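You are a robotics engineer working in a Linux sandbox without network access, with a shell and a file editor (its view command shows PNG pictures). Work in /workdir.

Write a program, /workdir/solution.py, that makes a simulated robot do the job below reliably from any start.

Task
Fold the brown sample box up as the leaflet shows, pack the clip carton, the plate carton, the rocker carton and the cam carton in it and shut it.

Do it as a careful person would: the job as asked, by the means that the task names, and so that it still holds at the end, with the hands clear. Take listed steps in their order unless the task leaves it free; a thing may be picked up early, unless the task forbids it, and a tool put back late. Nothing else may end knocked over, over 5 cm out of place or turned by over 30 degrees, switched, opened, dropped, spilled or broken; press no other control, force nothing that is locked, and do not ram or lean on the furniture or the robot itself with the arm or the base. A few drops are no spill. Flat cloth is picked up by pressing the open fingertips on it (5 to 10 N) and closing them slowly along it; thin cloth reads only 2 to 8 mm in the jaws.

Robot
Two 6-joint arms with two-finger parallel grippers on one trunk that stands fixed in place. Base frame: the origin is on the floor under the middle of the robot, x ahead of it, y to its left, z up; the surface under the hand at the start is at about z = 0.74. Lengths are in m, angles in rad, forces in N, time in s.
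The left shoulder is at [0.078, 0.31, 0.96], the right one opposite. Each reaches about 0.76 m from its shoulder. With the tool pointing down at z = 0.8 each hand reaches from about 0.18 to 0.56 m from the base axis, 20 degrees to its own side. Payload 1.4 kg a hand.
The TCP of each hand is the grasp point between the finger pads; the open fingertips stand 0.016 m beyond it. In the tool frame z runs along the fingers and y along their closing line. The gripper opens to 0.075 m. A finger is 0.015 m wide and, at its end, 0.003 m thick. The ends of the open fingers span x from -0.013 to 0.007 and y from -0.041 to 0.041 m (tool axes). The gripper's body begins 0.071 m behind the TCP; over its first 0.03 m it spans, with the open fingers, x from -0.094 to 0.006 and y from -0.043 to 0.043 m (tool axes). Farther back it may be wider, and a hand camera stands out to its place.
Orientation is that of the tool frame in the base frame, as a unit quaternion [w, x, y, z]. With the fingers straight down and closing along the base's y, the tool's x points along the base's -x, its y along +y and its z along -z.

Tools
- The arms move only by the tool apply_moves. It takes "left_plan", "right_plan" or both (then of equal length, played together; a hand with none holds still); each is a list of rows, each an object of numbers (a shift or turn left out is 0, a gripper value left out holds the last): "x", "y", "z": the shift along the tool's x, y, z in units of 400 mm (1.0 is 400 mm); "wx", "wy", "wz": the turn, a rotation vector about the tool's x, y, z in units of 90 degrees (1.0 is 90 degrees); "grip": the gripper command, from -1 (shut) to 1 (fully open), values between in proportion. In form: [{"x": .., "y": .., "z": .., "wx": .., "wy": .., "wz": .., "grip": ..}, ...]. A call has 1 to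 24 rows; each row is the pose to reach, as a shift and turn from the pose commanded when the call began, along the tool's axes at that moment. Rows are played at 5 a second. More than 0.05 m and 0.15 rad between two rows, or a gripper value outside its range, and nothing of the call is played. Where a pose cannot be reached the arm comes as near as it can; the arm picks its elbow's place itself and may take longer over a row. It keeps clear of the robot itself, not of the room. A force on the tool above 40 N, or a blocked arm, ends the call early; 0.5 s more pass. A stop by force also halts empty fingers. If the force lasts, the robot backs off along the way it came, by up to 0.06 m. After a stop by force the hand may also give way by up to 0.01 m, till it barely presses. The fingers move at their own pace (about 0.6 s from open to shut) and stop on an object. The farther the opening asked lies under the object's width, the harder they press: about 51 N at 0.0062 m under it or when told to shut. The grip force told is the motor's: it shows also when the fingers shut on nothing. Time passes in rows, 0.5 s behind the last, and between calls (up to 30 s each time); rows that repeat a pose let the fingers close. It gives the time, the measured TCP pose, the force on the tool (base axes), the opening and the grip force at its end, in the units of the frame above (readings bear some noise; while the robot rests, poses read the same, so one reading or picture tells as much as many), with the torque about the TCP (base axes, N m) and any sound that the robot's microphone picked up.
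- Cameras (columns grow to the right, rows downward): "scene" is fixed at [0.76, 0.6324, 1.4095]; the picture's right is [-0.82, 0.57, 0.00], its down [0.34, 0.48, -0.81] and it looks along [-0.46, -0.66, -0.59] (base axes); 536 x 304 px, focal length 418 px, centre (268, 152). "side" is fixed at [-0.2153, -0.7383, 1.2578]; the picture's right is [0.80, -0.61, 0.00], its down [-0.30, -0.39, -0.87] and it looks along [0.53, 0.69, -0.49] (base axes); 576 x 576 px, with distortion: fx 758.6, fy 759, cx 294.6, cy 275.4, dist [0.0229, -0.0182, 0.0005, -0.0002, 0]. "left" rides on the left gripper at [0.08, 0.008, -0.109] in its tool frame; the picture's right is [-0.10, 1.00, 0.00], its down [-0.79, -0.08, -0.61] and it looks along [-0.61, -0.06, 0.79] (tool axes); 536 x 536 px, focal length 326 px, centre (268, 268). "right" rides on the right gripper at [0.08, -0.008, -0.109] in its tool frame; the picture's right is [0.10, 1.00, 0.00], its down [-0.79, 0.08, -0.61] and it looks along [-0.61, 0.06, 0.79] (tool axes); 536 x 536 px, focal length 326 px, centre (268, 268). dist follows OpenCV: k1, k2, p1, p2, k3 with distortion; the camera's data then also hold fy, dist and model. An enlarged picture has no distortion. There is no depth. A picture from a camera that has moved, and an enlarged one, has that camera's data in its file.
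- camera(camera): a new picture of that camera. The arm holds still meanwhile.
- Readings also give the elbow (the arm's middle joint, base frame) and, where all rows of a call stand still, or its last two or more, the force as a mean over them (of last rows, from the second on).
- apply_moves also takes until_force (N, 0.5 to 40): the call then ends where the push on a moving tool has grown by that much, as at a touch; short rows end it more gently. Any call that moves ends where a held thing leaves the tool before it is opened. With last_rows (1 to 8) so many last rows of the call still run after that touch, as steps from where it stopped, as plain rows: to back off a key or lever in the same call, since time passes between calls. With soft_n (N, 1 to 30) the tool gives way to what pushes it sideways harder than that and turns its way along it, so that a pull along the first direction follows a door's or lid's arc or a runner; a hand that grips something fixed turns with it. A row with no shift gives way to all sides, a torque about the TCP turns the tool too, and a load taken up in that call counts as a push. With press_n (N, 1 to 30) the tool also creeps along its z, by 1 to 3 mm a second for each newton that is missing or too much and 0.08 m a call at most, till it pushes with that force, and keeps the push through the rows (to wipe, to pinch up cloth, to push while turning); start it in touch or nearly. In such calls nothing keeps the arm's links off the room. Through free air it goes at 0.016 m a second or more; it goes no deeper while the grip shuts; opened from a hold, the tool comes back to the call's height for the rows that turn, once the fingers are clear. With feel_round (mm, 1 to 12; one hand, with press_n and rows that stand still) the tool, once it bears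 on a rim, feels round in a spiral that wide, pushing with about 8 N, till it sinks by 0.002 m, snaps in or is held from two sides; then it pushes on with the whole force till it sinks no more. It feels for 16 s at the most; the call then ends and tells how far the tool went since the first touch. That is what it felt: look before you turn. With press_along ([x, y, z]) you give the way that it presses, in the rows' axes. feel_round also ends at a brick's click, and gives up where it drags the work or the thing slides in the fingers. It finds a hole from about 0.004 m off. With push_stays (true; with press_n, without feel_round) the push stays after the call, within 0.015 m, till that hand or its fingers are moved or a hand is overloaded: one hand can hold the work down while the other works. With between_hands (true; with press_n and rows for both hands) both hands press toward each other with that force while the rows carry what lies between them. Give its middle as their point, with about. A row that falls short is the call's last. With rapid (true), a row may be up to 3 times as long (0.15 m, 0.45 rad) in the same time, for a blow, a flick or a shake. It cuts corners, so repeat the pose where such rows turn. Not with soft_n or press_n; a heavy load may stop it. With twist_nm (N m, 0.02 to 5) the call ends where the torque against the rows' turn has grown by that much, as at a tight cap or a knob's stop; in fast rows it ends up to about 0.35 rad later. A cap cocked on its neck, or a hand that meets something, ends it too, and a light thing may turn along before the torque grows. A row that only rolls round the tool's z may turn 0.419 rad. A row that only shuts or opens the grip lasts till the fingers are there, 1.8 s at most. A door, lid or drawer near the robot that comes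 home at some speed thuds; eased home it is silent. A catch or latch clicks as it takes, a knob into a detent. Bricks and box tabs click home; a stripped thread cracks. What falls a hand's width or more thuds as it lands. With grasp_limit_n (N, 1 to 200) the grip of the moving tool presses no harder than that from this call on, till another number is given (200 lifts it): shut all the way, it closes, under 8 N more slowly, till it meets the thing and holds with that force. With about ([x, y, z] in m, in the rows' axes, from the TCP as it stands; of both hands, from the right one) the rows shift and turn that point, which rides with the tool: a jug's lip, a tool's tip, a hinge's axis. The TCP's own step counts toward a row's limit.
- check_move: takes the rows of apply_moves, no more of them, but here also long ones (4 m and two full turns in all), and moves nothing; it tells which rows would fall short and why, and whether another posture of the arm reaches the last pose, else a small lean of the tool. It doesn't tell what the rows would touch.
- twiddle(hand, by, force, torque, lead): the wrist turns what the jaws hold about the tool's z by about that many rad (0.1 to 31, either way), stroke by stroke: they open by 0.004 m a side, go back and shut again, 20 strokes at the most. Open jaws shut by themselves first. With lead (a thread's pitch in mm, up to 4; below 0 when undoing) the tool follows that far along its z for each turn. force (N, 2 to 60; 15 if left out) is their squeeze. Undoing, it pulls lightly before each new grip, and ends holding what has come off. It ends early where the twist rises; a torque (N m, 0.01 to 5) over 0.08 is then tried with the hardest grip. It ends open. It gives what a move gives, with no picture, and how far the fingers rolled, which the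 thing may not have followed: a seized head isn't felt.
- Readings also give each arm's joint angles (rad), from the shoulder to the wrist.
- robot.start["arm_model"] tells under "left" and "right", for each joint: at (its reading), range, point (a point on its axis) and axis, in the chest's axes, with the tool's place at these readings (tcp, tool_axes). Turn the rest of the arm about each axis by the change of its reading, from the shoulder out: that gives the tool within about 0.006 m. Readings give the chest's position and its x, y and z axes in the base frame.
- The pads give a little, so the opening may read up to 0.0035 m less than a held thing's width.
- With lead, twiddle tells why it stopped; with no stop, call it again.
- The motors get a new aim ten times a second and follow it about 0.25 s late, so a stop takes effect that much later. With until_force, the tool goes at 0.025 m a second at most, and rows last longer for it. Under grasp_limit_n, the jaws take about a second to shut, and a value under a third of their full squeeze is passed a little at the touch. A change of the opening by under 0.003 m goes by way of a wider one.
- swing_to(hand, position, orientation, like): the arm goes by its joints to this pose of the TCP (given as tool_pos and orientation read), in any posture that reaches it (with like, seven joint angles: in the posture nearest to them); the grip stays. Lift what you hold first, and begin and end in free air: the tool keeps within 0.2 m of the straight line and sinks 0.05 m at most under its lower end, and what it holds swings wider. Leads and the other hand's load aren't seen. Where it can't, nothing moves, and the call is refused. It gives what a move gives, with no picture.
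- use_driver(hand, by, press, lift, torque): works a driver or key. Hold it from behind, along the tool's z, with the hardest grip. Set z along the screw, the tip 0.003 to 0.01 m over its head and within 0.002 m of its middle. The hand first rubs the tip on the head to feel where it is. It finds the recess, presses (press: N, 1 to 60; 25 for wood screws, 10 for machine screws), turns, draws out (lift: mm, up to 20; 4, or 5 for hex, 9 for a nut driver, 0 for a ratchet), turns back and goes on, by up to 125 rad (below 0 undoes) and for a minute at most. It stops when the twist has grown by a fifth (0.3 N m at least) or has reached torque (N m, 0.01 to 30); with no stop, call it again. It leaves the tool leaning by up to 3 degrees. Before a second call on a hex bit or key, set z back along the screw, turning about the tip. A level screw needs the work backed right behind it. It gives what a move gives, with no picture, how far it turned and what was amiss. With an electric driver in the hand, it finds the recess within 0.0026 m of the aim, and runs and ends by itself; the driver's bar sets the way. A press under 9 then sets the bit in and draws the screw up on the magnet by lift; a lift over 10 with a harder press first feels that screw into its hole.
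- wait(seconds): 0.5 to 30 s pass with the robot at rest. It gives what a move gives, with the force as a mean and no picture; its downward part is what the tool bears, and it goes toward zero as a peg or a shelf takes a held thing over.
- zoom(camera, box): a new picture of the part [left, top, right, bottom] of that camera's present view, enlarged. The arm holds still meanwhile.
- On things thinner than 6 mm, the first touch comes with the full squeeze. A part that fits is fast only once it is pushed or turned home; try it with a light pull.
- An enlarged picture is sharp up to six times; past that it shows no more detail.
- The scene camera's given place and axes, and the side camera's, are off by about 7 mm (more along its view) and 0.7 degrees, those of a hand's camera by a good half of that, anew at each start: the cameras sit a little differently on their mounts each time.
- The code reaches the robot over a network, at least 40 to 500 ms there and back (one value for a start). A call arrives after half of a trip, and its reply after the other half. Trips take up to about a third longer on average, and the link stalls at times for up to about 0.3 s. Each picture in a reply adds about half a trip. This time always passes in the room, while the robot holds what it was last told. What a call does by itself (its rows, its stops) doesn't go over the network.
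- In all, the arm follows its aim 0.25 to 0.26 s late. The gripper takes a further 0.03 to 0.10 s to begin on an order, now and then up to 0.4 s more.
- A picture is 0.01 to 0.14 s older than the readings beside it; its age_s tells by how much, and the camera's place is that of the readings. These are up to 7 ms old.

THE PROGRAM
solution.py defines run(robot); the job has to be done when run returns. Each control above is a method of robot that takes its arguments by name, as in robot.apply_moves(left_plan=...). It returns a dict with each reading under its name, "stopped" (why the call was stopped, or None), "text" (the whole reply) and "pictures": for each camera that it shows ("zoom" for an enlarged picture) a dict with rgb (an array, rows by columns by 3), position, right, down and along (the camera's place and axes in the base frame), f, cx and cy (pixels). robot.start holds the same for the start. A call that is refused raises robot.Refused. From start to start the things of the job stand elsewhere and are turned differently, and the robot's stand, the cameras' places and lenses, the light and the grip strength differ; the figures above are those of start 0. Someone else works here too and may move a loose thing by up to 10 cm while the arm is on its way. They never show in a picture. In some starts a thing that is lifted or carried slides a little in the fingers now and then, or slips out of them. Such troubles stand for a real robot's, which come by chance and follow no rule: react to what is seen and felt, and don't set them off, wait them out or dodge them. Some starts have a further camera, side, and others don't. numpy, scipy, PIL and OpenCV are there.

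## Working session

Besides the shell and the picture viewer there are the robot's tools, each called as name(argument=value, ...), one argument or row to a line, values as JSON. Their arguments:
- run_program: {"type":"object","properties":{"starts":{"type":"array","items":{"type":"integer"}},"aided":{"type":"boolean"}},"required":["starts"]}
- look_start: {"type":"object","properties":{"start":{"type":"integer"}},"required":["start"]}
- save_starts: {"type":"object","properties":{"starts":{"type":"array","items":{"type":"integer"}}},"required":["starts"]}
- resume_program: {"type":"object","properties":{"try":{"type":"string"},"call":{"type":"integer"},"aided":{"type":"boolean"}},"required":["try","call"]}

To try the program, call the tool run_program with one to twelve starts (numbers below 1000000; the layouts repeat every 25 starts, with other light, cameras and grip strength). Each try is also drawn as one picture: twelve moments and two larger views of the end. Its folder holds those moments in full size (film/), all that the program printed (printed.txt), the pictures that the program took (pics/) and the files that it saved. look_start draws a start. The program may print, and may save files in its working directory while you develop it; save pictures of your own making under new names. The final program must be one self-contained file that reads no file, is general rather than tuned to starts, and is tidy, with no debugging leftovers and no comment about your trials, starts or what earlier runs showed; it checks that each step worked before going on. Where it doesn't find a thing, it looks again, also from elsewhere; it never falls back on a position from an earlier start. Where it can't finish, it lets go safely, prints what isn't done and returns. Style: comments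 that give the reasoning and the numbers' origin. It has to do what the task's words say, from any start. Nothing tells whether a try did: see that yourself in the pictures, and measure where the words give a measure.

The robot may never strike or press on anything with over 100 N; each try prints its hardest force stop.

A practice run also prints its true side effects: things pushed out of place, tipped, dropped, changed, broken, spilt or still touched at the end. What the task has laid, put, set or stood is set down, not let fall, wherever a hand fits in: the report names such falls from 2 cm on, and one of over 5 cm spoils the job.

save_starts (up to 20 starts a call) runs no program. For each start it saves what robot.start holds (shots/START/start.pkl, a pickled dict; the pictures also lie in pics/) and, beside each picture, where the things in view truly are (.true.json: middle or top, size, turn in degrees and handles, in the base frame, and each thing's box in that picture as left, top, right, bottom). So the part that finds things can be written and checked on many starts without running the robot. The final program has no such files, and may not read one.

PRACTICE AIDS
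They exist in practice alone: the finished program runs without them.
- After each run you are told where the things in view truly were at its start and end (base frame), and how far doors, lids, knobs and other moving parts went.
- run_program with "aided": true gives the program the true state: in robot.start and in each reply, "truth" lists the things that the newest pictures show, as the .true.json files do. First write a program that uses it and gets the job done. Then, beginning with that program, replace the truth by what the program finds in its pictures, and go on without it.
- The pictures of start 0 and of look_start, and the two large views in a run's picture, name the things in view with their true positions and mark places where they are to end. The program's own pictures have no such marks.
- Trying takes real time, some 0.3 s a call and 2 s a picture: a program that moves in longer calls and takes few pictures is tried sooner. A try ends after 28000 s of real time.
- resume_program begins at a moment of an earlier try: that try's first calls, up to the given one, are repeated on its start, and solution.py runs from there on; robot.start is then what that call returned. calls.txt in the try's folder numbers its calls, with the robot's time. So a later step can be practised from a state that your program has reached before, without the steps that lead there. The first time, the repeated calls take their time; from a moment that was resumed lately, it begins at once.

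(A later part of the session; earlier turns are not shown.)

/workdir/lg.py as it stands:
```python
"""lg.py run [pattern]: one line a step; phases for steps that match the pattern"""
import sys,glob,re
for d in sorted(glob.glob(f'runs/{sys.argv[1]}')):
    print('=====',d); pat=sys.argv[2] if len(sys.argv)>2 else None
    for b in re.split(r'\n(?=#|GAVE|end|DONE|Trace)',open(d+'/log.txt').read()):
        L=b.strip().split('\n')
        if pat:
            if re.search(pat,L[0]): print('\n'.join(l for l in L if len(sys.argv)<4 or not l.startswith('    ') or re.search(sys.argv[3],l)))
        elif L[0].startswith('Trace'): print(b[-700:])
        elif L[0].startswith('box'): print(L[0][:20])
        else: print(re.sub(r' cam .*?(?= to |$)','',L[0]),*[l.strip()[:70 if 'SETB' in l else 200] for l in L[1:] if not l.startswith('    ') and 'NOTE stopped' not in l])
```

run_program(
  starts=[11,5,6,22,9,12],
  aided=true,
)

```text
start 11: the program ran to its end; ended at 771 s after 428 calls; force stops 1, the hardest at 40 N; side effects: sample box front is still touched; sample box right front ear is still touched; sample box left dust is still touched; picture: runs/058_start11/film.png
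truly, at the start (base frame, m): brown sample box middle [0.326, -0.135, 0.741], turned 179.0 degrees; clip carton middle [0.424, 0.205, 0.75], turned -6.0 degrees; brown sample box inside top [0.326, -0.136, 0.743], turned 179.0 degrees; plate carton middle [0.568, 0.138, 0.75], turned 155.0 degrees; rocker carton middle [0.296, 0.133, 0.75], turned -175.0 degrees; cam carton middle [0.393, 0.101, 0.75], turned -72.0 degrees; brown sample box right front ear middle [0.228, -0.032, 0.741], turned to -0.0 degrees (shut 90.0, open 0.0); rocker middle [0.405, 0.303, 0.747], turned -84.0 degrees; brown sample box front wall middle [0.327, -0.035, 0.741], turned to -0.0 degrees (shut 90.0, open 0.0); brown sample box wall top middle [0.328, -0.01, 0.741], turned to -0.0 degrees (shut 90.0, open 0.0); dimmer knob middle [0.33, 0.35, 0.747], turned -90.0 degrees; brown sample box right side middle [0.227, -0.134, 0.741], turned to 0.0 degrees (shut 90.0, open 0.0); brown sample box inner wall middle [0.328, 0.016, 0.741], turned to 0.0 degrees (shut 90.0, open 0.0); rocker middle [0.405, 0.359, 0.747], turned -94.0 degrees; lamp lens middle [0.33, 0.41, 0.746], turned -90.0 degrees; rocker middle [0.405, 0.415, 0.747], turned -87.0 degrees
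truly, at the end (base frame, m): brown sample box middle [0.342, -0.061, 0.932], turned 145.0 degrees; clip carton middle [0.424, 0.205, 0.75], turned -6.0 degrees; brown sample box inside top [0.342, -0.062, 0.934], turned 145.0 degrees; plate carton middle [0.568, 0.138, 0.75], turned 155.0 degrees; rocker carton middle [0.296, 0.133, 0.75], turned -175.0 degrees; cam carton middle [0.393, 0.101, 0.75], turned -72.0 degrees; brown sample box right front ear middle [0.337, 0.043, 0.95], turned to 82.2 degrees (shut 90.0, open 0.0); brown sample box front wall middle [0.375, 0.013, 0.907], turned to 76.3 degrees (shut 90.0, open 0.0); brown sample box wall top middle [0.393, 0.024, 0.923], turned to 4.3 degrees (shut 90.0, open 0.0); brown sample box inner wall middle [0.41, 0.03, 0.94], turned to 9.1 degrees (shut 90.0, open 0.0); brown sample box left lid wing middle [0.356, -0.271, 0.978], turned to 0.5 degrees (shut 90.0, open 0.0); brown sample box right side middle [0.293, -0.013, 0.99], turned to 60.8 degrees (shut 90.0, open 0.0); brown sample box left back ear middle [0.382, -0.142, 0.957], turned to 93.2 degrees (shut 90.0, open 0.0); brown sample box left front ear middle [0.414, -0.018, 0.888], turned to 88.5 degrees (shut 90.0, open 0.0); brown sample box back wall middle [0.318, -0.144, 0.98], turned to -1.9 degrees (shut 90.0, open 0.0); brown sample box lid middle [0.293, -0.225, 1.022], turned to -1.3 degrees (shut 90.0, open 0.0)
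truly, parts that move: brown sample box right front ear turns from 90 (shut) to 0 (open) degrees: -0 at the start, -0.6 to 172 on the way, 82.2 at the end; brown sample box front wall turns from 90 (shut) to 0 (open) degrees: -0 at the start, -0.1 to 92.8 on the way, 76.3 at the end; brown sample box wall top turns from 90 (shut) to 0 (open) degrees: -0 at the start, -1.9 to 18 on the way, 4.3 at the end; brown sample box right side turns from 90 (shut) to 0 (open) degrees: 0 at the start, 0 to 132.9 on the way, 60.8 at the end; brown sample box inner wall turns from 90 (shut) to 0 (open) degrees: 0 at the start, -0.2 to 42.2 on the way, 9.1 at the end; brown sample box left front ear turns from 90 (shut) to 0 (open) degrees: -0 at the start, -0.5 to 163 on the way, 88.5 at the end; brown sample box right back ear turns from 90 (shut) to 0 (open) degrees: 0 at the start, -0.8 to 172 on the way, 94 at the end; brown sample box left side turns from 90 (shut) to 0 (open) degrees: 0 at the start, 0 to 134.6 on the way, 79.5 at the end
left side: stopped in row 19 (right hand): the force on the tool passed its limit at 40 N (the readings are from after the stop); the commanded pose is now the measured one
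front wall: stopped in row 18 (right hand): the arm was blocked; the commanded pose is now the measured one

start 5: the program ran to its end; ended at 496 s after 263 calls; force stops 0; side effects: none; picture: runs/058_start5/film.png
truly, at the start (base frame, m): brown sample box middle [0.428, -0.076, 0.741], turned 110.0 degrees; clip carton middle [0.644, 0.016, 0.75], turned -5.0 degrees; brown sample box inside top [0.427, -0.076, 0.743], turned 110.0 degrees; plate carton middle [0.539, 0.096, 0.75], turned -9.0 degrees; rocker carton middle [0.707, 0.223, 0.75], turned 46.0 degrees; cam carton middle [0.605, 0.178, 0.75], turned -88.0 degrees; brown sample box back wall middle [0.335, -0.11, 0.741], turned to -0.0 degrees (shut 90.0, open 0.0); brown sample box right back ear middle [0.301, -0.017, 0.741], turned to 0.0 degrees (shut 90.0, open 0.0); brown sample box lid middle [0.247, -0.143, 0.741], turned to -0.0 degrees (shut 90.0, open 0.0); brown sample box right lid wing middle [0.213, -0.061, 0.741], turned to 0.0 degrees (shut 90.0, open 0.0); brown sample box right side middle [0.394, 0.017, 0.741], turned to 0.0 degrees (shut 90.0, open 0.0); brown sample box left back ear middle [0.37, -0.203, 0.741], turned to 0.0 degrees (shut 90.0, open 0.0); brown sample box left lid wing middle [0.276, -0.228, 0.741], turned to 0.0 degrees (shut 90.0, open 0.0); brown sample box left side middle [0.463, -0.169, 0.741], turned to -0.0 degrees (shut 90.0, open 0.0); brown sample box lid flap middle [0.163, -0.174, 0.741], turned to 0.0 degrees (shut 90.0, open 0.0); brown sample box front wall middle [0.521, -0.041, 0.741], turned to -0.0 degrees (shut 90.0, open 0.0)
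truly, at the end (base frame, m): brown sample box middle [0.402, -0.049, 0.742], turned 135.0 degrees; clip carton middle [0.644, 0.016, 0.75], turned -5.0 degrees; brown sample box inside top [0.401, -0.05, 0.743], turned 135.0 degrees; plate carton middle [0.497, -0.221, 0.75], turned -45.0 degrees; rocker carton middle [0.707, 0.223, 0.75], turned 46.0 degrees; cam carton middle [0.605, 0.178, 0.75], turned -88.0 degrees; brown sample box right back ear middle [0.275, -0.061, 0.763], turned to 0.5 degrees (shut 90.0, open 0.0); brown sample box back wall middle [0.332, -0.119, 0.742], turned to -0.0 degrees (shut 90.0, open 0.0); brown sample box lid middle [0.265, -0.185, 0.741], turned to 0.0 degrees (shut 90.0, open 0.0); brown sample box left back ear middle [0.39, -0.176, 0.763], turned to 0.2 degrees (shut 90.0, open 0.0); brown sample box right lid wing middle [0.2, -0.124, 0.742], turned to 0.2 degrees (shut 90.0, open 0.0); brown sample box right side middle [0.345, 0.009, 0.764], turned to 77.7 degrees (shut 90.0, open 0.0); brown sample box left side middle [0.46, -0.107, 0.763], turned to 75.1 degrees (shut 90.0, open 0.0); brown sample box left lid wing middle [0.326, -0.25, 0.742], turned to 0.2 degrees (shut 90.0, open 0.0); brown sample box lid flap middle [0.202, -0.248, 0.742], turned to 0.0 degrees (shut 90.0, open 0.0); brown sample box right front ear middle [0.417, 0.081, 0.764], turned to 0.5 degrees (shut 90.0, open 0.0)
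truly, parts that move: brown sample box back wall turns from 90 (shut) to 0 (open) degrees: -0 at the start, -0 to 0.2 on the way, -0 at the end; brown sample box right back ear turns from 90 (shut) to 0 (open) degrees: 0 at the start, 0 to 0.6 on the way, 0.5 at the end; brown sample box lid turns from 90 (shut) to 0 (open) degrees: -0 at the start, -0.1 to -0 on the way, 0 at the end; brown sample box right lid wing turns from 90 (shut) to 0 (open) degrees: 0 at the start, 0 to 0.2 on the way, 0.2 at the end; brown sample box right side turns from 90 (shut) to 0 (open) degrees: 0 at the start, 0 to 133.1 on the way, 77.7 at the end; brown sample box left back ear turns from 90 (shut) to 0 (open) degrees: 0 at the start, 0 to 0.4 on the way, 0.2 at the end; brown sample box left lid wing turns from 90 (shut) to 0 (open) degrees: 0 at the start, 0 to 0.2 on the way, 0.2 at the end; brown sample box left side turns from 90 (shut) to 0 (open) degrees: -0 at the start, -0 to 120.9 on the way, 75.1 at the end

start 6: the program ran to its end; ended at 774 s after 457 calls; force stops 0; side effects: none; picture: runs/058_start6/film.png
truly, at the start (base frame, m): brown sample box middle [0.474, -0.226, 0.741], turned 176.0 degrees; clip carton middle [0.486, 0.207, 0.75], turned -140.0 degrees; brown sample box inside top [0.473, -0.228, 0.743], turned 176.0 degrees; plate carton middle [0.382, 0.039, 0.75], turned 161.0 degrees; rocker carton middle [0.537, 0.082, 0.75], turned 108.0 degrees; cam carton middle [0.512, 0.0, 0.75], turned -116.0 degrees; brown sample box right side middle [0.375, -0.219, 0.741], turned to 0.0 degrees (shut 90.0, open 0.0); brown sample box right front ear middle [0.383, -0.117, 0.741], turned to -0.0 degrees (shut 90.0, open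 0.0); cap nut middle [0.365, 0.41, 0.748], turned -90.0 degrees; module grid middle [0.37, 0.58, 0.744], turned -89.0 degrees; lamp lens middle [0.43, 0.41, 0.746], turned -90.0 degrees; back box middle [0.485, 0.58, 0.774], turned -90.0 degrees; brown sample box front wall middle [0.481, -0.127, 0.741], turned to -0.0 degrees (shut 90.0, open 0.0); cap nut middle [0.365, 0.35, 0.748], turned -90.0 degrees; brown sample box wall top middle [0.483, -0.101, 0.741], turned to -0.0 degrees (shut 90.0, open 0.0); brown sample box right back ear middle [0.367, -0.317, 0.741], turned to 0.0 degrees (shut 90.0, open 0.0)
truly, at the end (base frame, m): brown sample box middle [0.413, -0.164, 0.741], turned -175.0 degrees; clip carton middle [0.486, 0.207, 0.75], turned -140.0 degrees; brown sample box inside top [0.413, -0.166, 0.743], turned -175.0 degrees; plate carton middle [0.341, 0.218, 0.75], turned 180.0 degrees; rocker carton middle [0.537, 0.082, 0.75], turned 108.0 degrees; cam carton middle [0.422, 0.275, 0.75], turned 0.0 degrees; brown sample box left front ear middle [0.46, -0.088, 0.769], turned to 92.5 degrees (shut 90.0, open 0.0); brown sample box inner wall middle [0.403, -0.034, 0.79], turned to 14.7 degrees (shut 90.0, open 0.0); brown sample box wall top middle [0.404, -0.048, 0.769], turned to 9.2 degrees (shut 90.0, open 0.0); brown sample box front wall middle [0.405, -0.069, 0.754], turned to 34.1 degrees (shut 90.0, open 0.0); brown sample box left side middle [0.494, -0.158, 0.764], turned to 78.2 degrees (shut 90.0, open 0.0); brown sample box right front ear middle [0.346, -0.089, 0.774], turned to 75.9 degrees (shut 90.0, open 0.0); brown sample box left back ear middle [0.475, -0.231, 0.769], turned to 93.2 degrees (shut 90.0, open 0.0); brown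 sample box right side middle [0.327, -0.171, 0.762], turned to 65.1 degrees (shut 90.0, open 0.0); brown sample box right back ear middle [0.356, -0.24, 0.773], turned to 95.7 degrees (shut 90.0, open 0.0); brown sample box back wall middle [0.421, -0.263, 0.742], turned to 0.0 degrees (shut 90.0, open 0.0)
truly, parts that move: brown sample box right side turns from 90 (shut) to 0 (open) degrees: 0 at the start, 0 to 134.9 on the way, 65.1 at the end; brown sample box right front ear turns from 90 (shut) to 0 (open) degrees: -0 at the start, -2.4 to 172 on the way, 75.9 at the end; brown sample box front wall turns from 90 (shut) to 0 (open) degrees: -0 at the start, -0.2 to 66.2 on the way, 34.1 at the end; brown sample box wall top turns from 90 (shut) to 0 (open) degrees: -0 at the start, -0.3 to 22.7 on the way, 9.2 at the end; brown sample box right back ear turns from 90 (shut) to 0 (open) degrees: 0 at the start, -2.1 to 172 on the way, 95.7 at the end; brown sample box lid flap turns from 90 (shut) to 0 (open) degrees: 0 at the start, 0 to 0.3 on the way, 0.3 at the end; brown sample box right lid wing turns from 90 (shut) to 0 (open) degrees: 0 at the start, 0 to 0.5 on the way, 0.4 at the end; brown sample box inner wall turns from 90 (shut) to 0 (open) degrees: 0 at the start, 0 to 34.4 on the way, 14.7 at the end
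left side: stopped in row 6 (right hand): the arm was blocked (hand on something outside); the commanded pose is now the measured one
left side: stopped in row 6 (right hand): the arm was blocked (hand on something outside); the commanded pose is now the measured one
left side: stopped in row 6 (right hand): the arm was blocked (hand on something outside); the commanded pose is now the measured one
front wall: stopped in row 4 (left hand): the held thing left the tool; the commanded pose is now the measured one

start 22: the program ran to its end; ended at 1017 s after 560 calls; force stops 0; side effects: sb cams on the floor; picture: runs/058_start22/film.png
truly, at the start (base frame, m): brown sample box middle [0.259, -0.196, 0.741], turned 143.0 degrees; clip carton middle [0.58, 0.009, 0.75], turned 39.0 degrees; brown sample box inside top [0.258, -0.197, 0.743], turned 143.0 degrees; plate carton middle [0.534, 0.145, 0.75], turned 163.0 degrees; rocker carton middle [0.461, 0.028, 0.75], turned -7.0 degrees; cam carton middle [0.389, 0.122, 0.75], turned 11.0 degrees; leaflet middle [0.476, -0.288, 0.873], turned -131.0 degrees; brown sample box left side middle [0.339, -0.255, 0.741], turned to 0.0 degrees (shut 90.0, open 0.0); brown sample box left front ear middle [0.399, -0.173, 0.741], turned to -0.0 degrees (shut 90.0, open 0.0); brown sample box front wall middle [0.318, -0.116, 0.741], turned to -0.0 degrees (shut 90.0, open 0.0); brown sample box left back ear middle [0.28, -0.334, 0.741], turned to 0.0 degrees (shut 90.0, open 0.0); brown sample box wall top middle [0.334, -0.095, 0.741], turned to -0.0 degrees (shut 90.0, open 0.0); brown sample box back wall middle [0.2, -0.275, 0.741], turned to -0.0 degrees (shut 90.0, open 0.0); brown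 sample box inner wall middle [0.349, -0.075, 0.741], turned to 0.0 degrees (shut 90.0, open 0.0); brown sample box right side middle [0.18, -0.137, 0.741], turned to 0.0 degrees (shut 90.0, open 0.0); brown sample box right front ear middle [0.24, -0.055, 0.741], turned to -0.0 degrees (shut 90.0, open 0.0)
truly, at the end (base frame, m): brown sample box middle [0.373, -0.005, 0.741], turned 153.0 degrees; clip carton middle [0.587, 0.014, 0.75], turned 28.0 degrees; brown sample box inside top [0.372, -0.007, 0.743], turned 153.0 degrees; plate carton middle [0.575, 0.342, 0.75], turned -174.0 degrees; rocker carton middle [0.577, 0.259, 0.761], turned -2.0 degrees; cam carton middle [0.077, 0.483, 0.01], turned -136.0 degrees; brown sample box right back ear middle [0.292, -0.044, 0.768], turned to 94.4 degrees (shut 90.0, open 0.0); brown sample box left back ear middle [0.391, -0.093, 0.768], turned to 95.1 degrees (shut 90.0, open 0.0); brown sample box right side middle [0.301, 0.031, 0.764], turned to 80.1 degrees (shut 90.0, open 0.0); brown sample box back wall middle [0.329, -0.094, 0.741], turned to -0.0 degrees (shut 90.0, open 0.0); brown sample box lid middle [0.287, -0.178, 0.741], turned to 0.0 degrees (shut 90.0, open 0.0); brown sample box right front ear middle [0.359, 0.085, 0.769], turned to 88.2 degrees (shut 90.0, open 0.0); brown sample box left side middle [0.445, -0.041, 0.764], turned to 79.7 degrees (shut 90.0, open 0.0); brown sample box inner wall middle [0.411, 0.07, 0.792], turned to 70.4 degrees (shut 90.0, open 0.0); brown sample box right lid wing middle [0.206, -0.141, 0.742], turned to 0.4 degrees (shut 90.0, open 0.0); brown sample box wall top middle [0.42, 0.089, 0.781], turned to 34.5 degrees (shut 90.0, open 0.0)
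truly, parts that move: brown sample box left side turns from 90 (shut) to 0 (open) degrees: 0 at the start, 0 to 133.7 on the way, 79.7 at the end; brown sample box left front ear turns from 90 (shut) to 0 (open) degrees: -0 at the start, -0 to 171.9 on the way, 88.1 at the end; brown sample box front wall turns from 90 (shut) to 0 (open) degrees: -0 at the start, -0.2 to 91.7 on the way, 52 at the end; brown sample box left back ear turns from 90 (shut) to 0 (open) degrees: 0 at the start, -0.1 to 172 on the way, 95.1 at the end; brown sample box wall top turns from 90 (shut) to 0 (open) degrees: -0 at the start, -0.2 to 61.8 on the way, 34.5 at the end; brown sample box back wall turns from 90 (shut) to 0 (open) degrees: -0 at the start, -0 to 0.2 on the way, -0 at the end; brown sample box inner wall turns from 90 (shut) to 0 (open) degrees: 0 at the start, 0 to 122.5 on the way, 70.4 at the end; brown sample box right side turns from 90 (shut) to 0 (open) degrees: 0 at the start, 0 to 120.6 on the way, 80.1 at the end
cam carton: the cam carton is not in the jaws
left side: stopped in row 6 (left hand): the arm was blocked (hand on something outside); the commanded pose is now the measured one

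start 9: the program ran to its end; ended at 893 s after 520 calls; force stops 0; side effects: sample box front is still touched; sample box right front ear is still touched; picture: runs/058_start9/film.png
truly, at the start (base frame, m): brown sample box middle [0.518, -0.032, 0.742], turned 128.0 degrees; clip carton middle [0.496, 0.16, 0.75], turned -147.0 degrees; brown sample box inside top [0.517, -0.033, 0.743], turned 128.0 degrees; plate carton middle [0.698, 0.14, 0.75], turned 147.0 degrees; rocker carton middle [0.583, 0.202, 0.75], turned 82.0 degrees; cam carton middle [0.646, 0.255, 0.75], turned -18.0 degrees; brown sample box right lid wing middle [0.309, -0.082, 0.742], turned to 0.0 degrees (shut 90.0, open 0.0); brown sample box lid middle [0.366, -0.15, 0.742], turned to 0.0 degrees (shut 90.0, open 0.0); brown sample box right back ear middle [0.38, -0.014, 0.742], turned to 0.0 degrees (shut 90.0, open 0.0); brown sample box back wall middle [0.44, -0.093, 0.742], turned to -0.0 degrees (shut 90.0, open 0.0); brown sample box lid flap middle [0.295, -0.205, 0.742], turned to 0.0 degrees (shut 90.0, open 0.0); brown sample box left lid wing middle [0.418, -0.223, 0.742], turned to 0.0 degrees (shut 90.0, open 0.0); brown sample box right side middle [0.458, 0.046, 0.742], turned to 0.0 degrees (shut 90.0, open 0.0); brown sample box left back ear middle [0.501, -0.171, 0.742], turned to 0.0 degrees (shut 90.0, open 0.0); brown sample box right front ear middle [0.538, 0.109, 0.741], turned to -0.0 degrees (shut 90.0, open 0.0); brown sample box left side middle [0.579, -0.11, 0.742], turned to -0.0 degrees (shut 90.0, open 0.0)
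truly, at the end (base frame, m): brown sample box middle [0.33, 0.191, 0.873], turned 173.0 degrees; clip carton middle [0.238, -0.081, 0.75], turned -49.0 degrees; brown sample box inside top [0.331, 0.189, 0.873], turned 173.0 degrees; plate carton middle [0.698, 0.14, 0.75], turned 147.0 degrees; rocker carton middle [0.583, 0.202, 0.75], turned 82.0 degrees; cam carton middle [0.646, 0.255, 0.75], turned -18.0 degrees; brown sample box right front ear middle [0.336, 0.253, 0.956], turned to 83.8 degrees (shut 90.0, open 0.0); brown sample box front wall middle [0.372, 0.257, 0.904], turned to 79.0 degrees (shut 90.0, open 0.0); brown sample box wall top middle [0.39, 0.251, 0.921], turned to 9.0 degrees (shut 90.0, open 0.0); brown sample box right side middle [0.284, 0.19, 0.949], turned to 62.0 degrees (shut 90.0, open 0.0); brown sample box inner wall middle [0.407, 0.241, 0.938], turned to 2.0 degrees (shut 90.0, open 0.0); brown sample box left front ear middle [0.409, 0.243, 0.867], turned to 91.6 degrees (shut 90.0, open 0.0); brown sample box right back ear middle [0.283, 0.118, 0.925], turned to 93.2 degrees (shut 90.0, open 0.0); brown sample box left side middle [0.4, 0.176, 0.827], turned to 77.8 degrees (shut 90.0, open 0.0); brown sample box back wall middle [0.297, 0.1, 0.851], turned to -0.3 degrees (shut 90.0, open 0.0); brown sample box left back ear middle [0.362, 0.111, 0.834], turned to 95.4 degrees (shut 90.0, open 0.0)
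truly, parts that move: brown sample box right lid wing turns from 90 (shut) to 0 (open) degrees: 0 at the start, 0 to 0.3 on the way, 0.3 at the end; brown sample box lid turns from 90 (shut) to 0 (open) degrees: 0 at the start, -0.2 to 0.3 on the way, 0.3 at the end; brown sample box right back ear turns from 90 (shut) to 0 (open) degrees: 0 at the start, 0 to 172 on the way, 93.2 at the end; brown sample box back wall turns from 90 (shut) to 0 (open) degrees: -0 at the start, -0.3 to 2.7 on the way, -0.3 at the end; brown sample box lid flap turns from 90 (shut) to 0 (open) degrees: 0 at the start, 0 to 0.1 on the way, 0.1 at the end; brown sample box left lid wing turns from 90 (shut) to 0 (open) degrees: 0 at the start, 0 to 1 on the way, 1 at the end; brown sample box right side turns from 90 (shut) to 0 (open) degrees: 0 at the start, 0 to 128.8 on the way, 62 at the end; brown sample box left back ear turns from 90 (shut) to 0 (open) degrees: 0 at the start, 0 to 172 on the way, 95.4 at the end
left side: stopped in row 6 (right hand): the arm was blocked (hand on something outside); the commanded pose is now the measured one
front wall: stopped in row 22 (right hand): the arm was blocked; the commanded pose is now the measured one

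start 12: the program ran to its end; ended at 1383 s after 768 calls; force stops 0; side effects: none; picture: runs/058_start12/film.png
truly, at the start (base frame, m): brown sample box middle [0.263, 0.242, 0.741], turned 180.0 degrees; clip carton middle [0.426, 0.407, 0.75], turned 130.0 degrees; brown sample box inside top [0.263, 0.24, 0.743], turned 180.0 degrees; plate carton middle [0.455, 0.228, 0.75], turned 55.0 degrees; rocker carton middle [0.545, 0.504, 0.75], turned -163.0 degrees; cam carton middle [0.289, 0.506, 0.75], turned -24.0 degrees; brown sample box lid middle [0.262, 0.049, 0.741], turned to 0.0 degrees (shut 90.0, open 0.0); brown sample box left lid wing middle [0.351, 0.045, 0.741], turned to 0.0 degrees (shut 90.0, open 0.0); brown sample box lid flap middle [0.261, -0.041, 0.741], turned to 0.0 degrees (shut 90.0, open 0.0); brown sample box back wall middle [0.262, 0.143, 0.741], turned to -0.0 degrees (shut 90.0, open 0.0); brown sample box right lid wing middle [0.173, 0.046, 0.741], turned to 0.0 degrees (shut 90.0, open 0.0); brown sample box front wall middle [0.264, 0.341, 0.741], turned to -0.0 degrees (shut 90.0, open 0.0); brown sample box wall top middle [0.264, 0.367, 0.741], turned to -0.0 degrees (shut 90.0, open 0.0); brown sample box left back ear middle [0.361, 0.143, 0.741], turned to 0.0 degrees (shut 90.0, open 0.0); brown sample box inner wall middle [0.264, 0.393, 0.741], turned to 0.0 degrees (shut 90.0, open 0.0); brown sample box right back ear middle [0.163, 0.144, 0.741], turned to 0.0 degrees (shut 90.0, open 0.0)
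truly, at the end (base frame, m): brown sample box middle [0.324, 0.008, 0.741], turned -146.0 degrees; clip carton middle [0.426, 0.407, 0.75], turned 130.0 degrees; brown sample box inside top [0.325, 0.007, 0.743], turned -146.0 degrees; plate carton middle [0.458, 0.482, 0.75], turned -179.0 degrees; rocker carton middle [0.545, 0.504, 0.75], turned -163.0 degrees; cam carton middle [0.289, 0.506, 0.75], turned -24.0 degrees; brown sample box inner wall middle [0.278, 0.077, 0.791], turned to 65.9 degrees (shut 90.0, open 0.0); brown sample box wall top middle [0.267, 0.095, 0.781], turned to 43.0 degrees (shut 90.0, open 0.0); brown sample box right front ear middle [0.239, 0.042, 0.769], turned to 84.9 degrees (shut 90.0, open 0.0); brown sample box front wall middle [0.274, 0.084, 0.759], turned to 52.2 degrees (shut 90.0, open 0.0); brown sample box right lid wing middle [0.362, -0.178, 0.811], turned to 89.9 degrees (shut 90.0, open 0.0); brown sample box left front ear middle [0.326, 0.101, 0.769], turned to 84.6 degrees (shut 90.0, open 0.0); brown sample box lid flap middle [0.461, -0.195, 0.844], turned to 62.0 degrees (shut 90.0, open 0.0); brown sample box right side middle [0.257, -0.036, 0.764], turned to 79.8 degrees (shut 90.0, open 0.0); brown sample box lid middle [0.425, -0.142, 0.794], turned to 0.0 degrees (shut 90.0, open 0.0); brown sample box left side middle [0.391, 0.053, 0.764], turned to 79.3 degrees (shut 90.0, open 0.0)
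truly, parts that move: brown sample box lid turns from 90 (shut) to 0 (open) degrees: 0 at the start, -7.6 to 5 on the way, 0 at the end; brown sample box left lid wing turns from 90 (shut) to 0 (open) degrees: 0 at the start, 0 to 133.2 on the way, 92.5 at the end; brown sample box lid flap turns from 90 (shut) to 0 (open) degrees: 0 at the start, 0 to 118.5 on the way, 62 at the end; brown sample box back wall turns from 90 (shut) to 0 (open) degrees: -0 at the start, -0.3 to 26.7 on the way, 26.7 at the end; brown sample box right lid wing turns from 90 (shut) to 0 (open) degrees: 0 at the start, 0 to 132.5 on the way, 89.9 at the end; brown sample box front wall turns from 90 (shut) to 0 (open) degrees: -0 at the start, -0.1 to 93 on the way, 52.2 at the end; brown sample box wall top turns from 90 (shut) to 0 (open) degrees: -0 at the start, -0 to 79.5 on the way, 43 at the end; brown sample box left back ear turns from 90 (shut) to 0 (open) degrees: 0 at the start, 0 to 172 on the way, 88.9 at the end
left lid wing: stopped in row 6 (right hand): the arm was blocked (hand on something outside); the commanded pose is now the measured one
```

```bash
cd /workdir; python3 lg.py '058*' | cut -c1-170
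```

```text
===== runs/058_start11
box 326,-136,-1 {cli
#57 Slide box l44 to 400,-120,0 => 392,-121,0 {}
#76 Pinch Rside r41 => 394,-121,-1 {Rside: 20}
#90 Pinch Rside r45 => 395,-121,-1 {Rside: 32}
#105 Pinch Rside r42 => 396,-121,-1 {Rside: 62}
#121 Pinch Rside r29 => 396,-121,-1 {Rside: 75}
#137 Pinch Rside r27 => 395,-120,-1 {Rside: 80}
#153 Slide box l33 to 380,-150,0 => 382,-146,0 {}
#170 Pinch Lside r13 => 380,-147,0 {Lside: 19}
#185 Pinch Lside r20 => 369,-149,1 {Lside: 30}
#199 Pinch Lside r25 SETBACK fold stopped in row 19 (Rhand): the force on the tool passed i => 335,-151,3 {Lside: 62}
#215 Pinch Lside r49 => 332,-152,3 {Lside: 75}
#232 Pinch Lside r42 => 331,-153,3 {Lside: 80}
#247 Ear Lback ear r33 => 336,-154,4 {Lback ear: 95}
#268 Ear Rback ear r21 => 338,-152,5 {Rback ear: 95}
#288 Ear Lfront ear l35 => 341,-149,4 {Lfront ear: 88}
#309 Ear Rfront ear l19 => 344,-150,3 {Rfront ear: 93}
#328 Pinch inner wall r49 => 347,-156,4 {wall top: 4, inner wall: 5}
#344 Pinch inner wall r48 => 348,-170,5 {inner wall: 12}
#360 Pinch inner wall r50 => 349,-185,5 {inner wall: 18}
#373 Slide box l36 to 400,-180,0 => 394,-181,1 {}
#393 Roll front wall l13 SETBACK held stopped in row 18 (Rhand): the arm was blocked; the comma => 342,-62,-35 {front wall: 76, inner wall: 9, Rside: 61, Rfront ear: 82}
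GAVE UP the front wall is out of reach wherever the box lies
end 770s real 913s calls 428
===== runs/058_start12
box 262,242,-1 {clip
#57 Carry plate l30 to 460,480,0 => 463,482,0 {}
#69 Slide box l39 to 380,150,0 => 353,165,-3 {}
#88 Slide box l64 to 380,150,0 => 374,155,-2 {}
#103 Pinch Rside l17 => 373,154,-2 {Rside: 6}
#117 Pinch Rside l17 => 375,153,-2 {Rside: 23}
#130 Pinch Rside l24 => 382,152,-2 {Rside: 31}
#143 Pinch Rside l33 => 381,152,-2 {Rside: 66}
#159 Pinch Rside l50 => 381,151,-2 {Rside: 76}
#173 Pinch Lside l21 => 383,152,-2 {Lside: 5}
#185 Pinch Lside l21 => 368,152,-1 {Lside: 24}
#197 Pinch Rside l40 => 367,151,-1 {Rside: 79}
#211 Pinch Lside l30 => 350,150,0 {Lside: 33}
#224 Pinch Lside l46 => 350,150,0 {Lside: 68}
#239 Pinch Lside l51 => 346,151,1 {Lside: 77}
#254 Ear Lback ear r35 => 343,150,1 {Lback ear: 96}
#274 Ear Rback ear r21 => 343,151,1 {Rback ear: 96}
#292 Ear Lfront ear l34 => 341,152,1 {Lfront ear: 93, Lback ear: 89}
#312 Ear Rfront ear l15 => 342,152,1 {Rfront ear: 94}
#332 Pinch inner wall l41 => 342,153,1 {wall top: 7}
#345 Pinch inner wall l41 => 345,142,1 {wall top: 13}
#358 Pinch inner wall l41 => 349,129,3 {}
#371 Pinch inner wall l41 => 352,116,4 {}
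#385 Pinch inner wall l41 => 356,103,5 {wall top: 16}
#398 Pinch inner wall l41 => 359,90,5 {}
#412 Slide box l28 to 400,-90,-10 => 398,-58,-7 {}
#433 Roll front wall l7 NOTE heard: click, click => 398,-58,-7 {front wall: 90, wall top: 78, inner wall: 101, Lside: 89, Lfront ear: 90, Rside: 89, Rfront ear: 90}
#470 Shift box r36 to 320,30,30 => 322,32,30 {}
#487 Pinch Rlid wing r40 => 321,32,30 {Rlid wing: 6}
#501 Pinch Rlid wing r40 => 321,33,30 {Rlid wing: 25}
#514 Pinch Rlid wing r42 => 324,38,33 {Rlid wing: 36}
#528 Pinch Rlid wing r26 => 324,38,33 {Rlid wing: 68}
#543 Pinch Rlid wing r17 => 322,37,32 {Rlid wing: 92}
#560 Shift box r36 to 320,30,30 => 319,32,31 {wall top: 75, inner wall: 104}
#576 Pinch Llid wing r9 => 320,33,31 {Llid wing: 16}
#589 Pinch Llid wing r13 => 320,34,31 {}
#601 Pinch Llid wing r13 SETBACK lift stopped in row 6 (Rhand): the arm was blocked (hand on so => 317,33,30 {}
#614 Pinch Llid wing r18 => 304,33,26 {Llid wing: 32}
#626 Pinch Llid wing r32 => 304,33,25 {Llid wing: 68}
#641 Pinch Llid wing r46 => 305,33,26 {Llid wing: 93}
#657 Shift box r28 to 320,30,30 => 318,32,30 {}
#672 Pinch lid flap r14 => 317,33,30 {lid flap: 22}
#686 Pinch lid flap r15 => 318,32,30 {}
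#701 Pinch lid flap r18 => 311,44,30 {lid flap: 34}
#714 Pinch lid flap r30 => 311,44,30 {lid flap: 64}
#731 LiftLid back wall r30 => 311,44,30 {back wall: 20}
#752 Shift box r30 to 320,30,30 => 323,8,34 {front wall: 52, wall top: 43, inner wall: 66, back wall: 27, Lside: 79, Lfront ear: 85, Rside: 80, Rfront ear: 85}
GAVE UP the box is out of reach
end 1383s real 1325s calls 768
===== runs/058_start22
box 259,-197,-37 {cl
#62 Carry rocker l33 to 500,240,0 => 497,245,0 {}
#74 Carry to 440,180,0 => 438,180,-1 {}
#86 Slide box l26 to 360,-60,-40 => 341,-76,-42 {}
#108 Slide box l40 to 360,-60,-40 => 359,-61,-40 {}
#128 Pinch Rside r20 => 360,-63,-40 {Rside: 19}
#143 Pinch Rside r28 => 365,-69,-41 {Rside: 30}
#158 Pinch Rside r35 => 366,-69,-41 {Rside: 65}
#175 Pinch Rside r51 => 367,-70,-41 {Rside: 77}
#191 Carry plate l19 to 580,340,0 => 576,342,7 {}
#203 Carry rocker l23 to 580,260,0 => 592,255,-6 {}
#215 Slide box l30 to 420,90,-20 => 419,64,-29 {}
#237 Carry to 240,-300,0 SETBACK lift the cam is not in the jaws => 452,267,-18 {}
#251 Slide box l32 to 420,90,-20 => 420,87,-22 {Rside: 69}
#271 Pinch Rside l11 => 420,87,-22 {Rside: 80}
#290 Pinch Lside l22 SETBACK lift stopped in row 6 (Lhand): the arm was blocked (hand on so => 416,88,-21 {Lside: 20}
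#304 Pinch Lside l30 => 406,91,-20 {Lside: 31}
#316 Pinch Lside l46 => 405,91,-20 {Lside: 64}
#331 Pinch Lside l51 => 403,93,-20 {Lside: 75}
#347 Pinch Lside l49 => 399,95,-19 {Lside: 79}
#363 Ear Lback ear r31 => 398,96,-19 {Lback ear: 96}
#383 Ear Rback ear r20 NOTE heard: thud => 413,99,-17 {Rback ear: 30}
#402 Ear Rback ear r27 => 418,102,-16 {Rback ear: 96}
#421 Ear Lfront ear l25 => 417,102,-16 {Lfront ear: 93}
#442 Ear Rfront ear l23 => 421,99,-17 {Rfront ear: 95}
#461 Pinch inner wall l16 => 419,98,-17 {wall top: 7, inner wall: 3}
#476 Pinch inner wall l16 => 415,88,-17 {wall top: 12}
#490 Pinch inner wall l21 => 411,80,-17 {wall top: 16}
#504 Slide box l28 to 360,-30,-30 => 375,-5,-27 {}
#522 Roll front wall l10 => 373,-6,-27 {front wall: 52, wall top: 34, inner wall: 70, Lfront ear: 88, Rfront ear: 88}
GAVE UP too many (Roll, front wall)
end 1016s real 1006s calls 560
===== runs/058_start5
box 429,-75,-69 {cli
#58 Pinch Rside r12 => 428,-73,-69 {Rside: 14}
#72 Pinch Rside r11 => 429,-81,-70 {Rside: 25}
#85 Pinch Rside r17 => 431,-87,-70 {Rside: 33}
#98 Pinch Rside r26 => 431,-87,-70 {Rside: 65}
#114 Pinch Rside r43 => 431,-87,-70 {Rside: 75}
#130 Pinch Rside r44 => 431,-90,-71 {Rside: 79}
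#147 Pinch Lside r27 => 432,-91,-71 {Lside: 17}
#160 Pinch Lside r30 => 430,-85,-71 {}
#174 Pinch Lside r35 => 425,-76,-70 {Lside: 26}
#187 Pinch Lside r37 => 423,-72,-70 {Lside: 37}
#201 Pinch Lside r41 => 424,-73,-70 {Lside: 67}
#217 Pinch Lside r51 => 424,-73,-70 {Lside: 76}
#232 Carry plate r10 to 500,-220,-45 => 498,-223,-44 {}
#243 Slide box l29 to 380,-30,-20 => 403,-48,-45 {}
GAVE UP too many (Pinch, Lside)
end 494s real 476s calls 263
===== runs/058_start6
box 476,-226,-4 {cli
#67 Pinch Rside r13 => 477,-227,-4 {Rside: 20}
#82 Pinch Rside r10 => 532,-223,-2 {}
#96 Carry plate l59 to 340,220,0 => 344,219,-2 {}
#108 Carry to 420,280,0 => 422,277,1 {}
#120 Slide box l41 to 420,-90,0 => 445,-118,0 {}
#140 Pinch Rside r31 => 445,-118,0 {Rside: 33}
#155 Pinch Rside r27 => 445,-118,0 {Rside: 62}
#172 Pinch Rside r11 => 445,-118,0 {Rside: 75}
#189 Pinch Rside r8 => 444,-118,0 {Rside: 80}
#206 Pinch Lside r20 SETBACK lift stopped in row 6 (Rhand): the arm was blocked (hand on so => 439,-119,1 {Lside: 19}
#220 Pinch Lside r30 SETBACK lift stopped in row 6 (Rhand): the arm was blocked (hand on so => 429,-120,1 {Lside: 28}
#234 Pinch Lside r28 SETBACK lift stopped in row 6 (Rhand): the arm was blocked (hand on so => 401,-122,3 {Lside: 41}
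#249 Pinch Lside r47 => 401,-122,3 {Lside: 68}
#266 Pinch Lside r51 => 399,-122,3 {Lside: 78}
#283 Ear Lback ear r18 => 399,-122,3 {Lback ear: 94}
#305 Ear Rback ear r27 => 406,-117,4 {Rback ear: 51}
#324 Ear Rback ear r27 => 409,-115,5 {Rback ear: 97}
#343 Ear Lfront ear l34 => 409,-115,5 {Lfront ear: 93}
#363 Ear Rfront ear l28 => 415,-117,4 {Rfront ear: 94}
#383 Pinch inner wall r41 => 414,-122,4 {wall top: 6, inner wall: 6}
#399 Pinch inner wall r23 => 415,-131,4 {inner wall: 10}
#415 Pinch inner wall r32 => 414,-146,4 {inner wall: 13}
#429 Roll front wall l13 SETBACK push stopped in row 4 (Lhand): the held thing Lthe tool; the c => 415,-164,5 {front wall: 34, wall top: 9, Rside: 65, Rfront ear: 76}
GAVE UP too many (Roll, front wall)
end 773s real 759s calls 457
===== runs/058_start9
box 519,-32,-52 {cli
#60 Pinch Rside r29 => 518,-31,-52 {Rside: 11}
#77 Pinch Rside r29 => 519,-32,-52 {Rside: 24}
#91 Pinch Rside r29 => 519,-33,-52 {Rside: 34}
#106 Pinch Rside r25 => 519,-33,-52 {Rside: 68}
#124 Pinch Rside r19 => 519,-33,-52 {Rside: 77}
#141 Slide box l32 to 400,-30,-10 => 435,-31,-28 {}
#161 Pinch Lside r45 => 435,-32,-27 {Lside: 6}
#175 Pinch Lside r43 SETBACK lift stopped in row 6 (Rhand): the arm was blocked (hand on so => 429,-29,-27 {Lside: 20}
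#189 Pinch Lside r55 => 420,-27,-26 {Lside: 29}
#202 Pinch Lside r29 => 413,-25,-26 {Lside: 56}
#218 Pinch Lside r46 => 411,-25,-26 {Lside: 73}
#233 Pinch Lside r52 => 410,-25,-26 {Lside: 78}
#250 Slide box l45 to 400,-30,-10 => 393,-25,-18 {}
#269 Ear Lback ear r21 => 390,-16,-18 {Lback ear: 50}
#288 Ear Lback ear r23 => 388,-15,-18 {Lback ear: 97}
#306 Ear Rback ear r24 => 402,-13,-17 {Rback ear: 48}
#324 Ear Rback ear r27 => 405,-13,-17 {Rback ear: 95}
#342 Ear Lfront ear l34 => 405,-12,-17 {Lfront ear: 92}
#363 Ear Rfront ear l23 => 409,-14,-18 {Rfront ear: 94}
#383 Carry clip l9 to 240,-80,-45 => 240,-80,-49 {}
#397 Pinch inner wall l35 => 410,-15,-18 {wall top: 6}
#412 Pinch inner wall l36 => 410,-26,-17 {wall top: 11}
#426 Pinch inner wall l28 => 411,-33,-16 {}
#441 Pinch inner wall l51 => 409,-40,-16 {wall top: 14}
#456 Pinch inner wall l50 => 406,-49,-17 {wall top: 17}
#471 Pinch inner wall l45 => 404,-56,-17 {}
#485 Roll front wall l10 SETBACK held stopped in row 22 (Rhand): the arm was blocked; the comma => 331,191,-7 {front wall: 79, wall top: 9, Rside: 62, Rfront ear: 84}
GAVE UP the front wall is out of reach wherever the box lies
end 893s real 873s calls 520
```

```bash
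cd /workdir && python3 lg.py '058*' 'Roll' | cut -c1-170
```

```text
===== runs/058_start11
#393 Roll front wall l13 cam -163 lean 44>133 x-49 | cam -137 lean 32>-60 x6 cam 130 lean 0>-180 x62 
    down: err 1,0,2 gap 4/3 sq 0 F -2,1,3 
    raise: err 0,-1,5 gap 73/75 sq 0 F -2,3,1 {Rfront ear: 92, front wall: 38, wall top: 8, Rside: 80, inner wall: 20, Lside: 80}
    over: err -9,24,-28 gap 50/50 sq 0 F 0,2,1 {Rfront ear: 82, front wall: 31}
    tuck: err -9,25,-19 gap 50/50 sq 0 F -2,4,8 {front wall: 34}
    close: err -9,28,-21 gap 41/37 sq 2 F -2,5,5 
    push: err -10,24,-10 gap 23/27 sq 5 F -4,7,8 
    shut: err -9,4,-2 gap 12/12 sq 54 F -6,10,8 {Rfront ear: 95, front wall: 93, wall top: 4, Rside: 62, inner wall: 4, Lfront ear: 106}
    held: err -8,6,-7 gap 6/10 sq 24 F -3,4,4 
  NOTE stopped in row 18 (Rhand): the arm was blocked; the commanded pose is now the measured one
  SETBACK held stopped in row 18 (Rhand): the arm was blocked; the commanded pose is now the measure
  => 342,-62,-35 {front wall: 76, inner wall: 9, Rside: 61, Rfront ear: 82}
===== runs/058_start12
#433 Roll front wall l7 cam -163 lean 44>133 x-49 | cam -136 lean 18>-60 x3 cam 110 lean 0>-180 x62 
    down: err 1,0,3 gap 4/3 sq 0 F -1,0,1 
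    raise: err -1,-4,5 gap 72/75 sq 0 F -1,3,-2 {front wall: 76, wall top: 34, inner wall: 9, Rfront ear: 93, Rside: 79, Lside: 76}
    over: err -2,-1,4 gap 49/50 sq 1 F 0,2,5 {front wall: 93, wall top: 51, inner wall: 15, Rfront ear: 106, Lfront ear: 106, Lside: 79}
    tuck: err -2,0,11 gap 49/50 sq 1 F -5,7,12 {wall top: 41, inner wall: 44}
    close: err 0,-5,19 gap 38/37 sq 8 F -6,7,18 
    push: err -2,-1,6 gap 28/27 sq 0 F 2,0,4 
    shut: err -3,-2,5 gap 12/12 sq 60 F -4,8,11 {wall top: 58, inner wall: 121, Rfront ear: 90, Rside: 88, Lfront ear: 90, Lside: 88}
    held: err -1,-1,-2 gap 9/10 sq 21 F 1,-2,3 
  NOTE heard: click, click
    held: err -1,-1,-3 gap 10/10 sq 9 F 2,0,2 
    open: err 0,-1,-2 gap 75/75 sq 0 F 2,-1,-1 
    leave: err -1,0,-4 gap 75/75 sq 0 F 2,-1,-1 
  => 398,-58,-7 {front wall: 90, wall top: 78, inner wall: 101, Lside: 89, Lfront ear: 90, Rside: 89, Rfront ear: 90}
===== runs/058_start22
#522 Roll front wall l10 cam -163 lean 44>133 x-49 | cam -179 lean 18>-60 x-3 cam 130 lean 0>-180 x62 
    down: err 1,1,2 gap 4/3 sq 0 F -1,-1,2 
    raise: err 0,-4,3 gap 73/75 sq 0 F -1,1,0 {Lside: 79, front wall: 74, wall top: 33, inner wall: 14, Rside: 80, Rfront ear: 94}
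    over: err 0,-1,5 gap 51/50 sq 2 F 0,1,7 {Lfront ear: 98, front wall: 92, wall top: 42, inner wall: 22, Rfront ear: 98}
    tuck: err -1,-1,5 gap 51/50 sq 1 F -1,1,7 {wall top: 37, inner wall: 57}
    close: err 0,-2,4 gap 36/37 sq 3 F -1,1,11 
    push: err -3,-1,3 gap 26/27 sq 18 F -1,0,10 
    shut: err -2,-1,5 gap 12/12 sq 51 F -4,2,13 {Lside: 88, Lfront ear: 90, wall top: 57, inner wall: 122, Rside: 88, Rfront ear: 90}
    held: err -2,0,-2 gap 9/10 sq 24 F 1,0,3 
    held: err -1,-1,-2 gap 9/10 sq 12 F 1,0,2 
    open: err -1,0,-3 gap 75/75 sq 0 F 0,0,-1 
    leave: err -1,1,-3 gap 75/75 sq 0 F -1,-1,-1 
  => 373,-6,-27 {front wall: 52, wall top: 34, inner wall: 70, Lfront ear: 88, Rfront ear: 88}
GAVE UP too many (Roll, front wall)
===== runs/058_start5
===== runs/058_start6
#429 Roll front wall l13 cam -163 lean 44>133 x-49 | cam -140 lean 32>-90 x3 cam 130 lean 0>-180 x62 
    down: err 0,-1,3 gap 5/3 sq 0 F 0,0,2 
    raise: err 0,-2,5 gap 73/75 sq 1 F -1,2,1 {Rside: 80, Rfront ear: 93, front wall: 38, wall top: 11, inner wall: 16, Lside: 78}
    over: err -12,24,-28 gap 50/50 sq 1 F 1,2,-2 {Rfront ear: 84, front wall: 32}
    tuck: err -9,24,-22 gap 50/50 sq 0 F -1,2,4 {front wall: 35}
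    close: err -11,29,-25 gap 41/37 sq 3 F -3,4,4 
  NOTE stopped in row 4 (Lhand): the held thing Lthe tool; the commanded pose is now the measured one
  SETBACK push stopped in row 4 (Lhand): the held thing Lthe tool; the commanded pose is now the 
  => 415,-164,5 {front wall: 34, wall top: 9, Rside: 65, Rfront ear: 76}
GAVE UP too many (Roll, front wall)
===== runs/058_start9
#485 Roll front wall l10 cam -163 lean 44>133 x-49 | cam -179 lean 18>-60 x-3 cam 130 lean 0>-180 x62 
    down: err 1,1,3 gap 4/3 sq 0 F 0,0,2 
    raise: err -1,-2,2 gap 73/75 sq 0 F 1,1,0 {Rside: 78, Rfront ear: 92, Lside: 79, front wall: 32, wall top: 22, inner wall: 4}
    over: err -7,18,-21 gap 51/50 sq 1 F -4,1,3 {front wall: 37}
    tuck: err -12,18,-18 gap 51/50 sq 1 F -1,1,2 {}
    close: err -24,24,-24 gap 39/37 sq 1 F -1,3,1 
    push: err -25,18,-17 gap 23/27 sq 2 F -2,3,2 
    shut: err -24,1,-9 gap 10/12 sq 59 F -6,7,8 {Rside: 66, Rfront ear: 96, front wall: 93, wall top: 7, inner wall: 0, Lfront ear: 104}
    held: err -23,4,-16 gap 7/10 sq 21 F -2,-1,2 
  NOTE stopped in row 22 (Rhand): the arm was blocked; the commanded pose is now the measured one
  SETBACK held stopped in row 22 (Rhand): the arm was blocked; the commanded pose is now the measure
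  => 331,191,-7 {front wall: 79, wall top: 9, Rside: 62, Rfront ear: 84}
```

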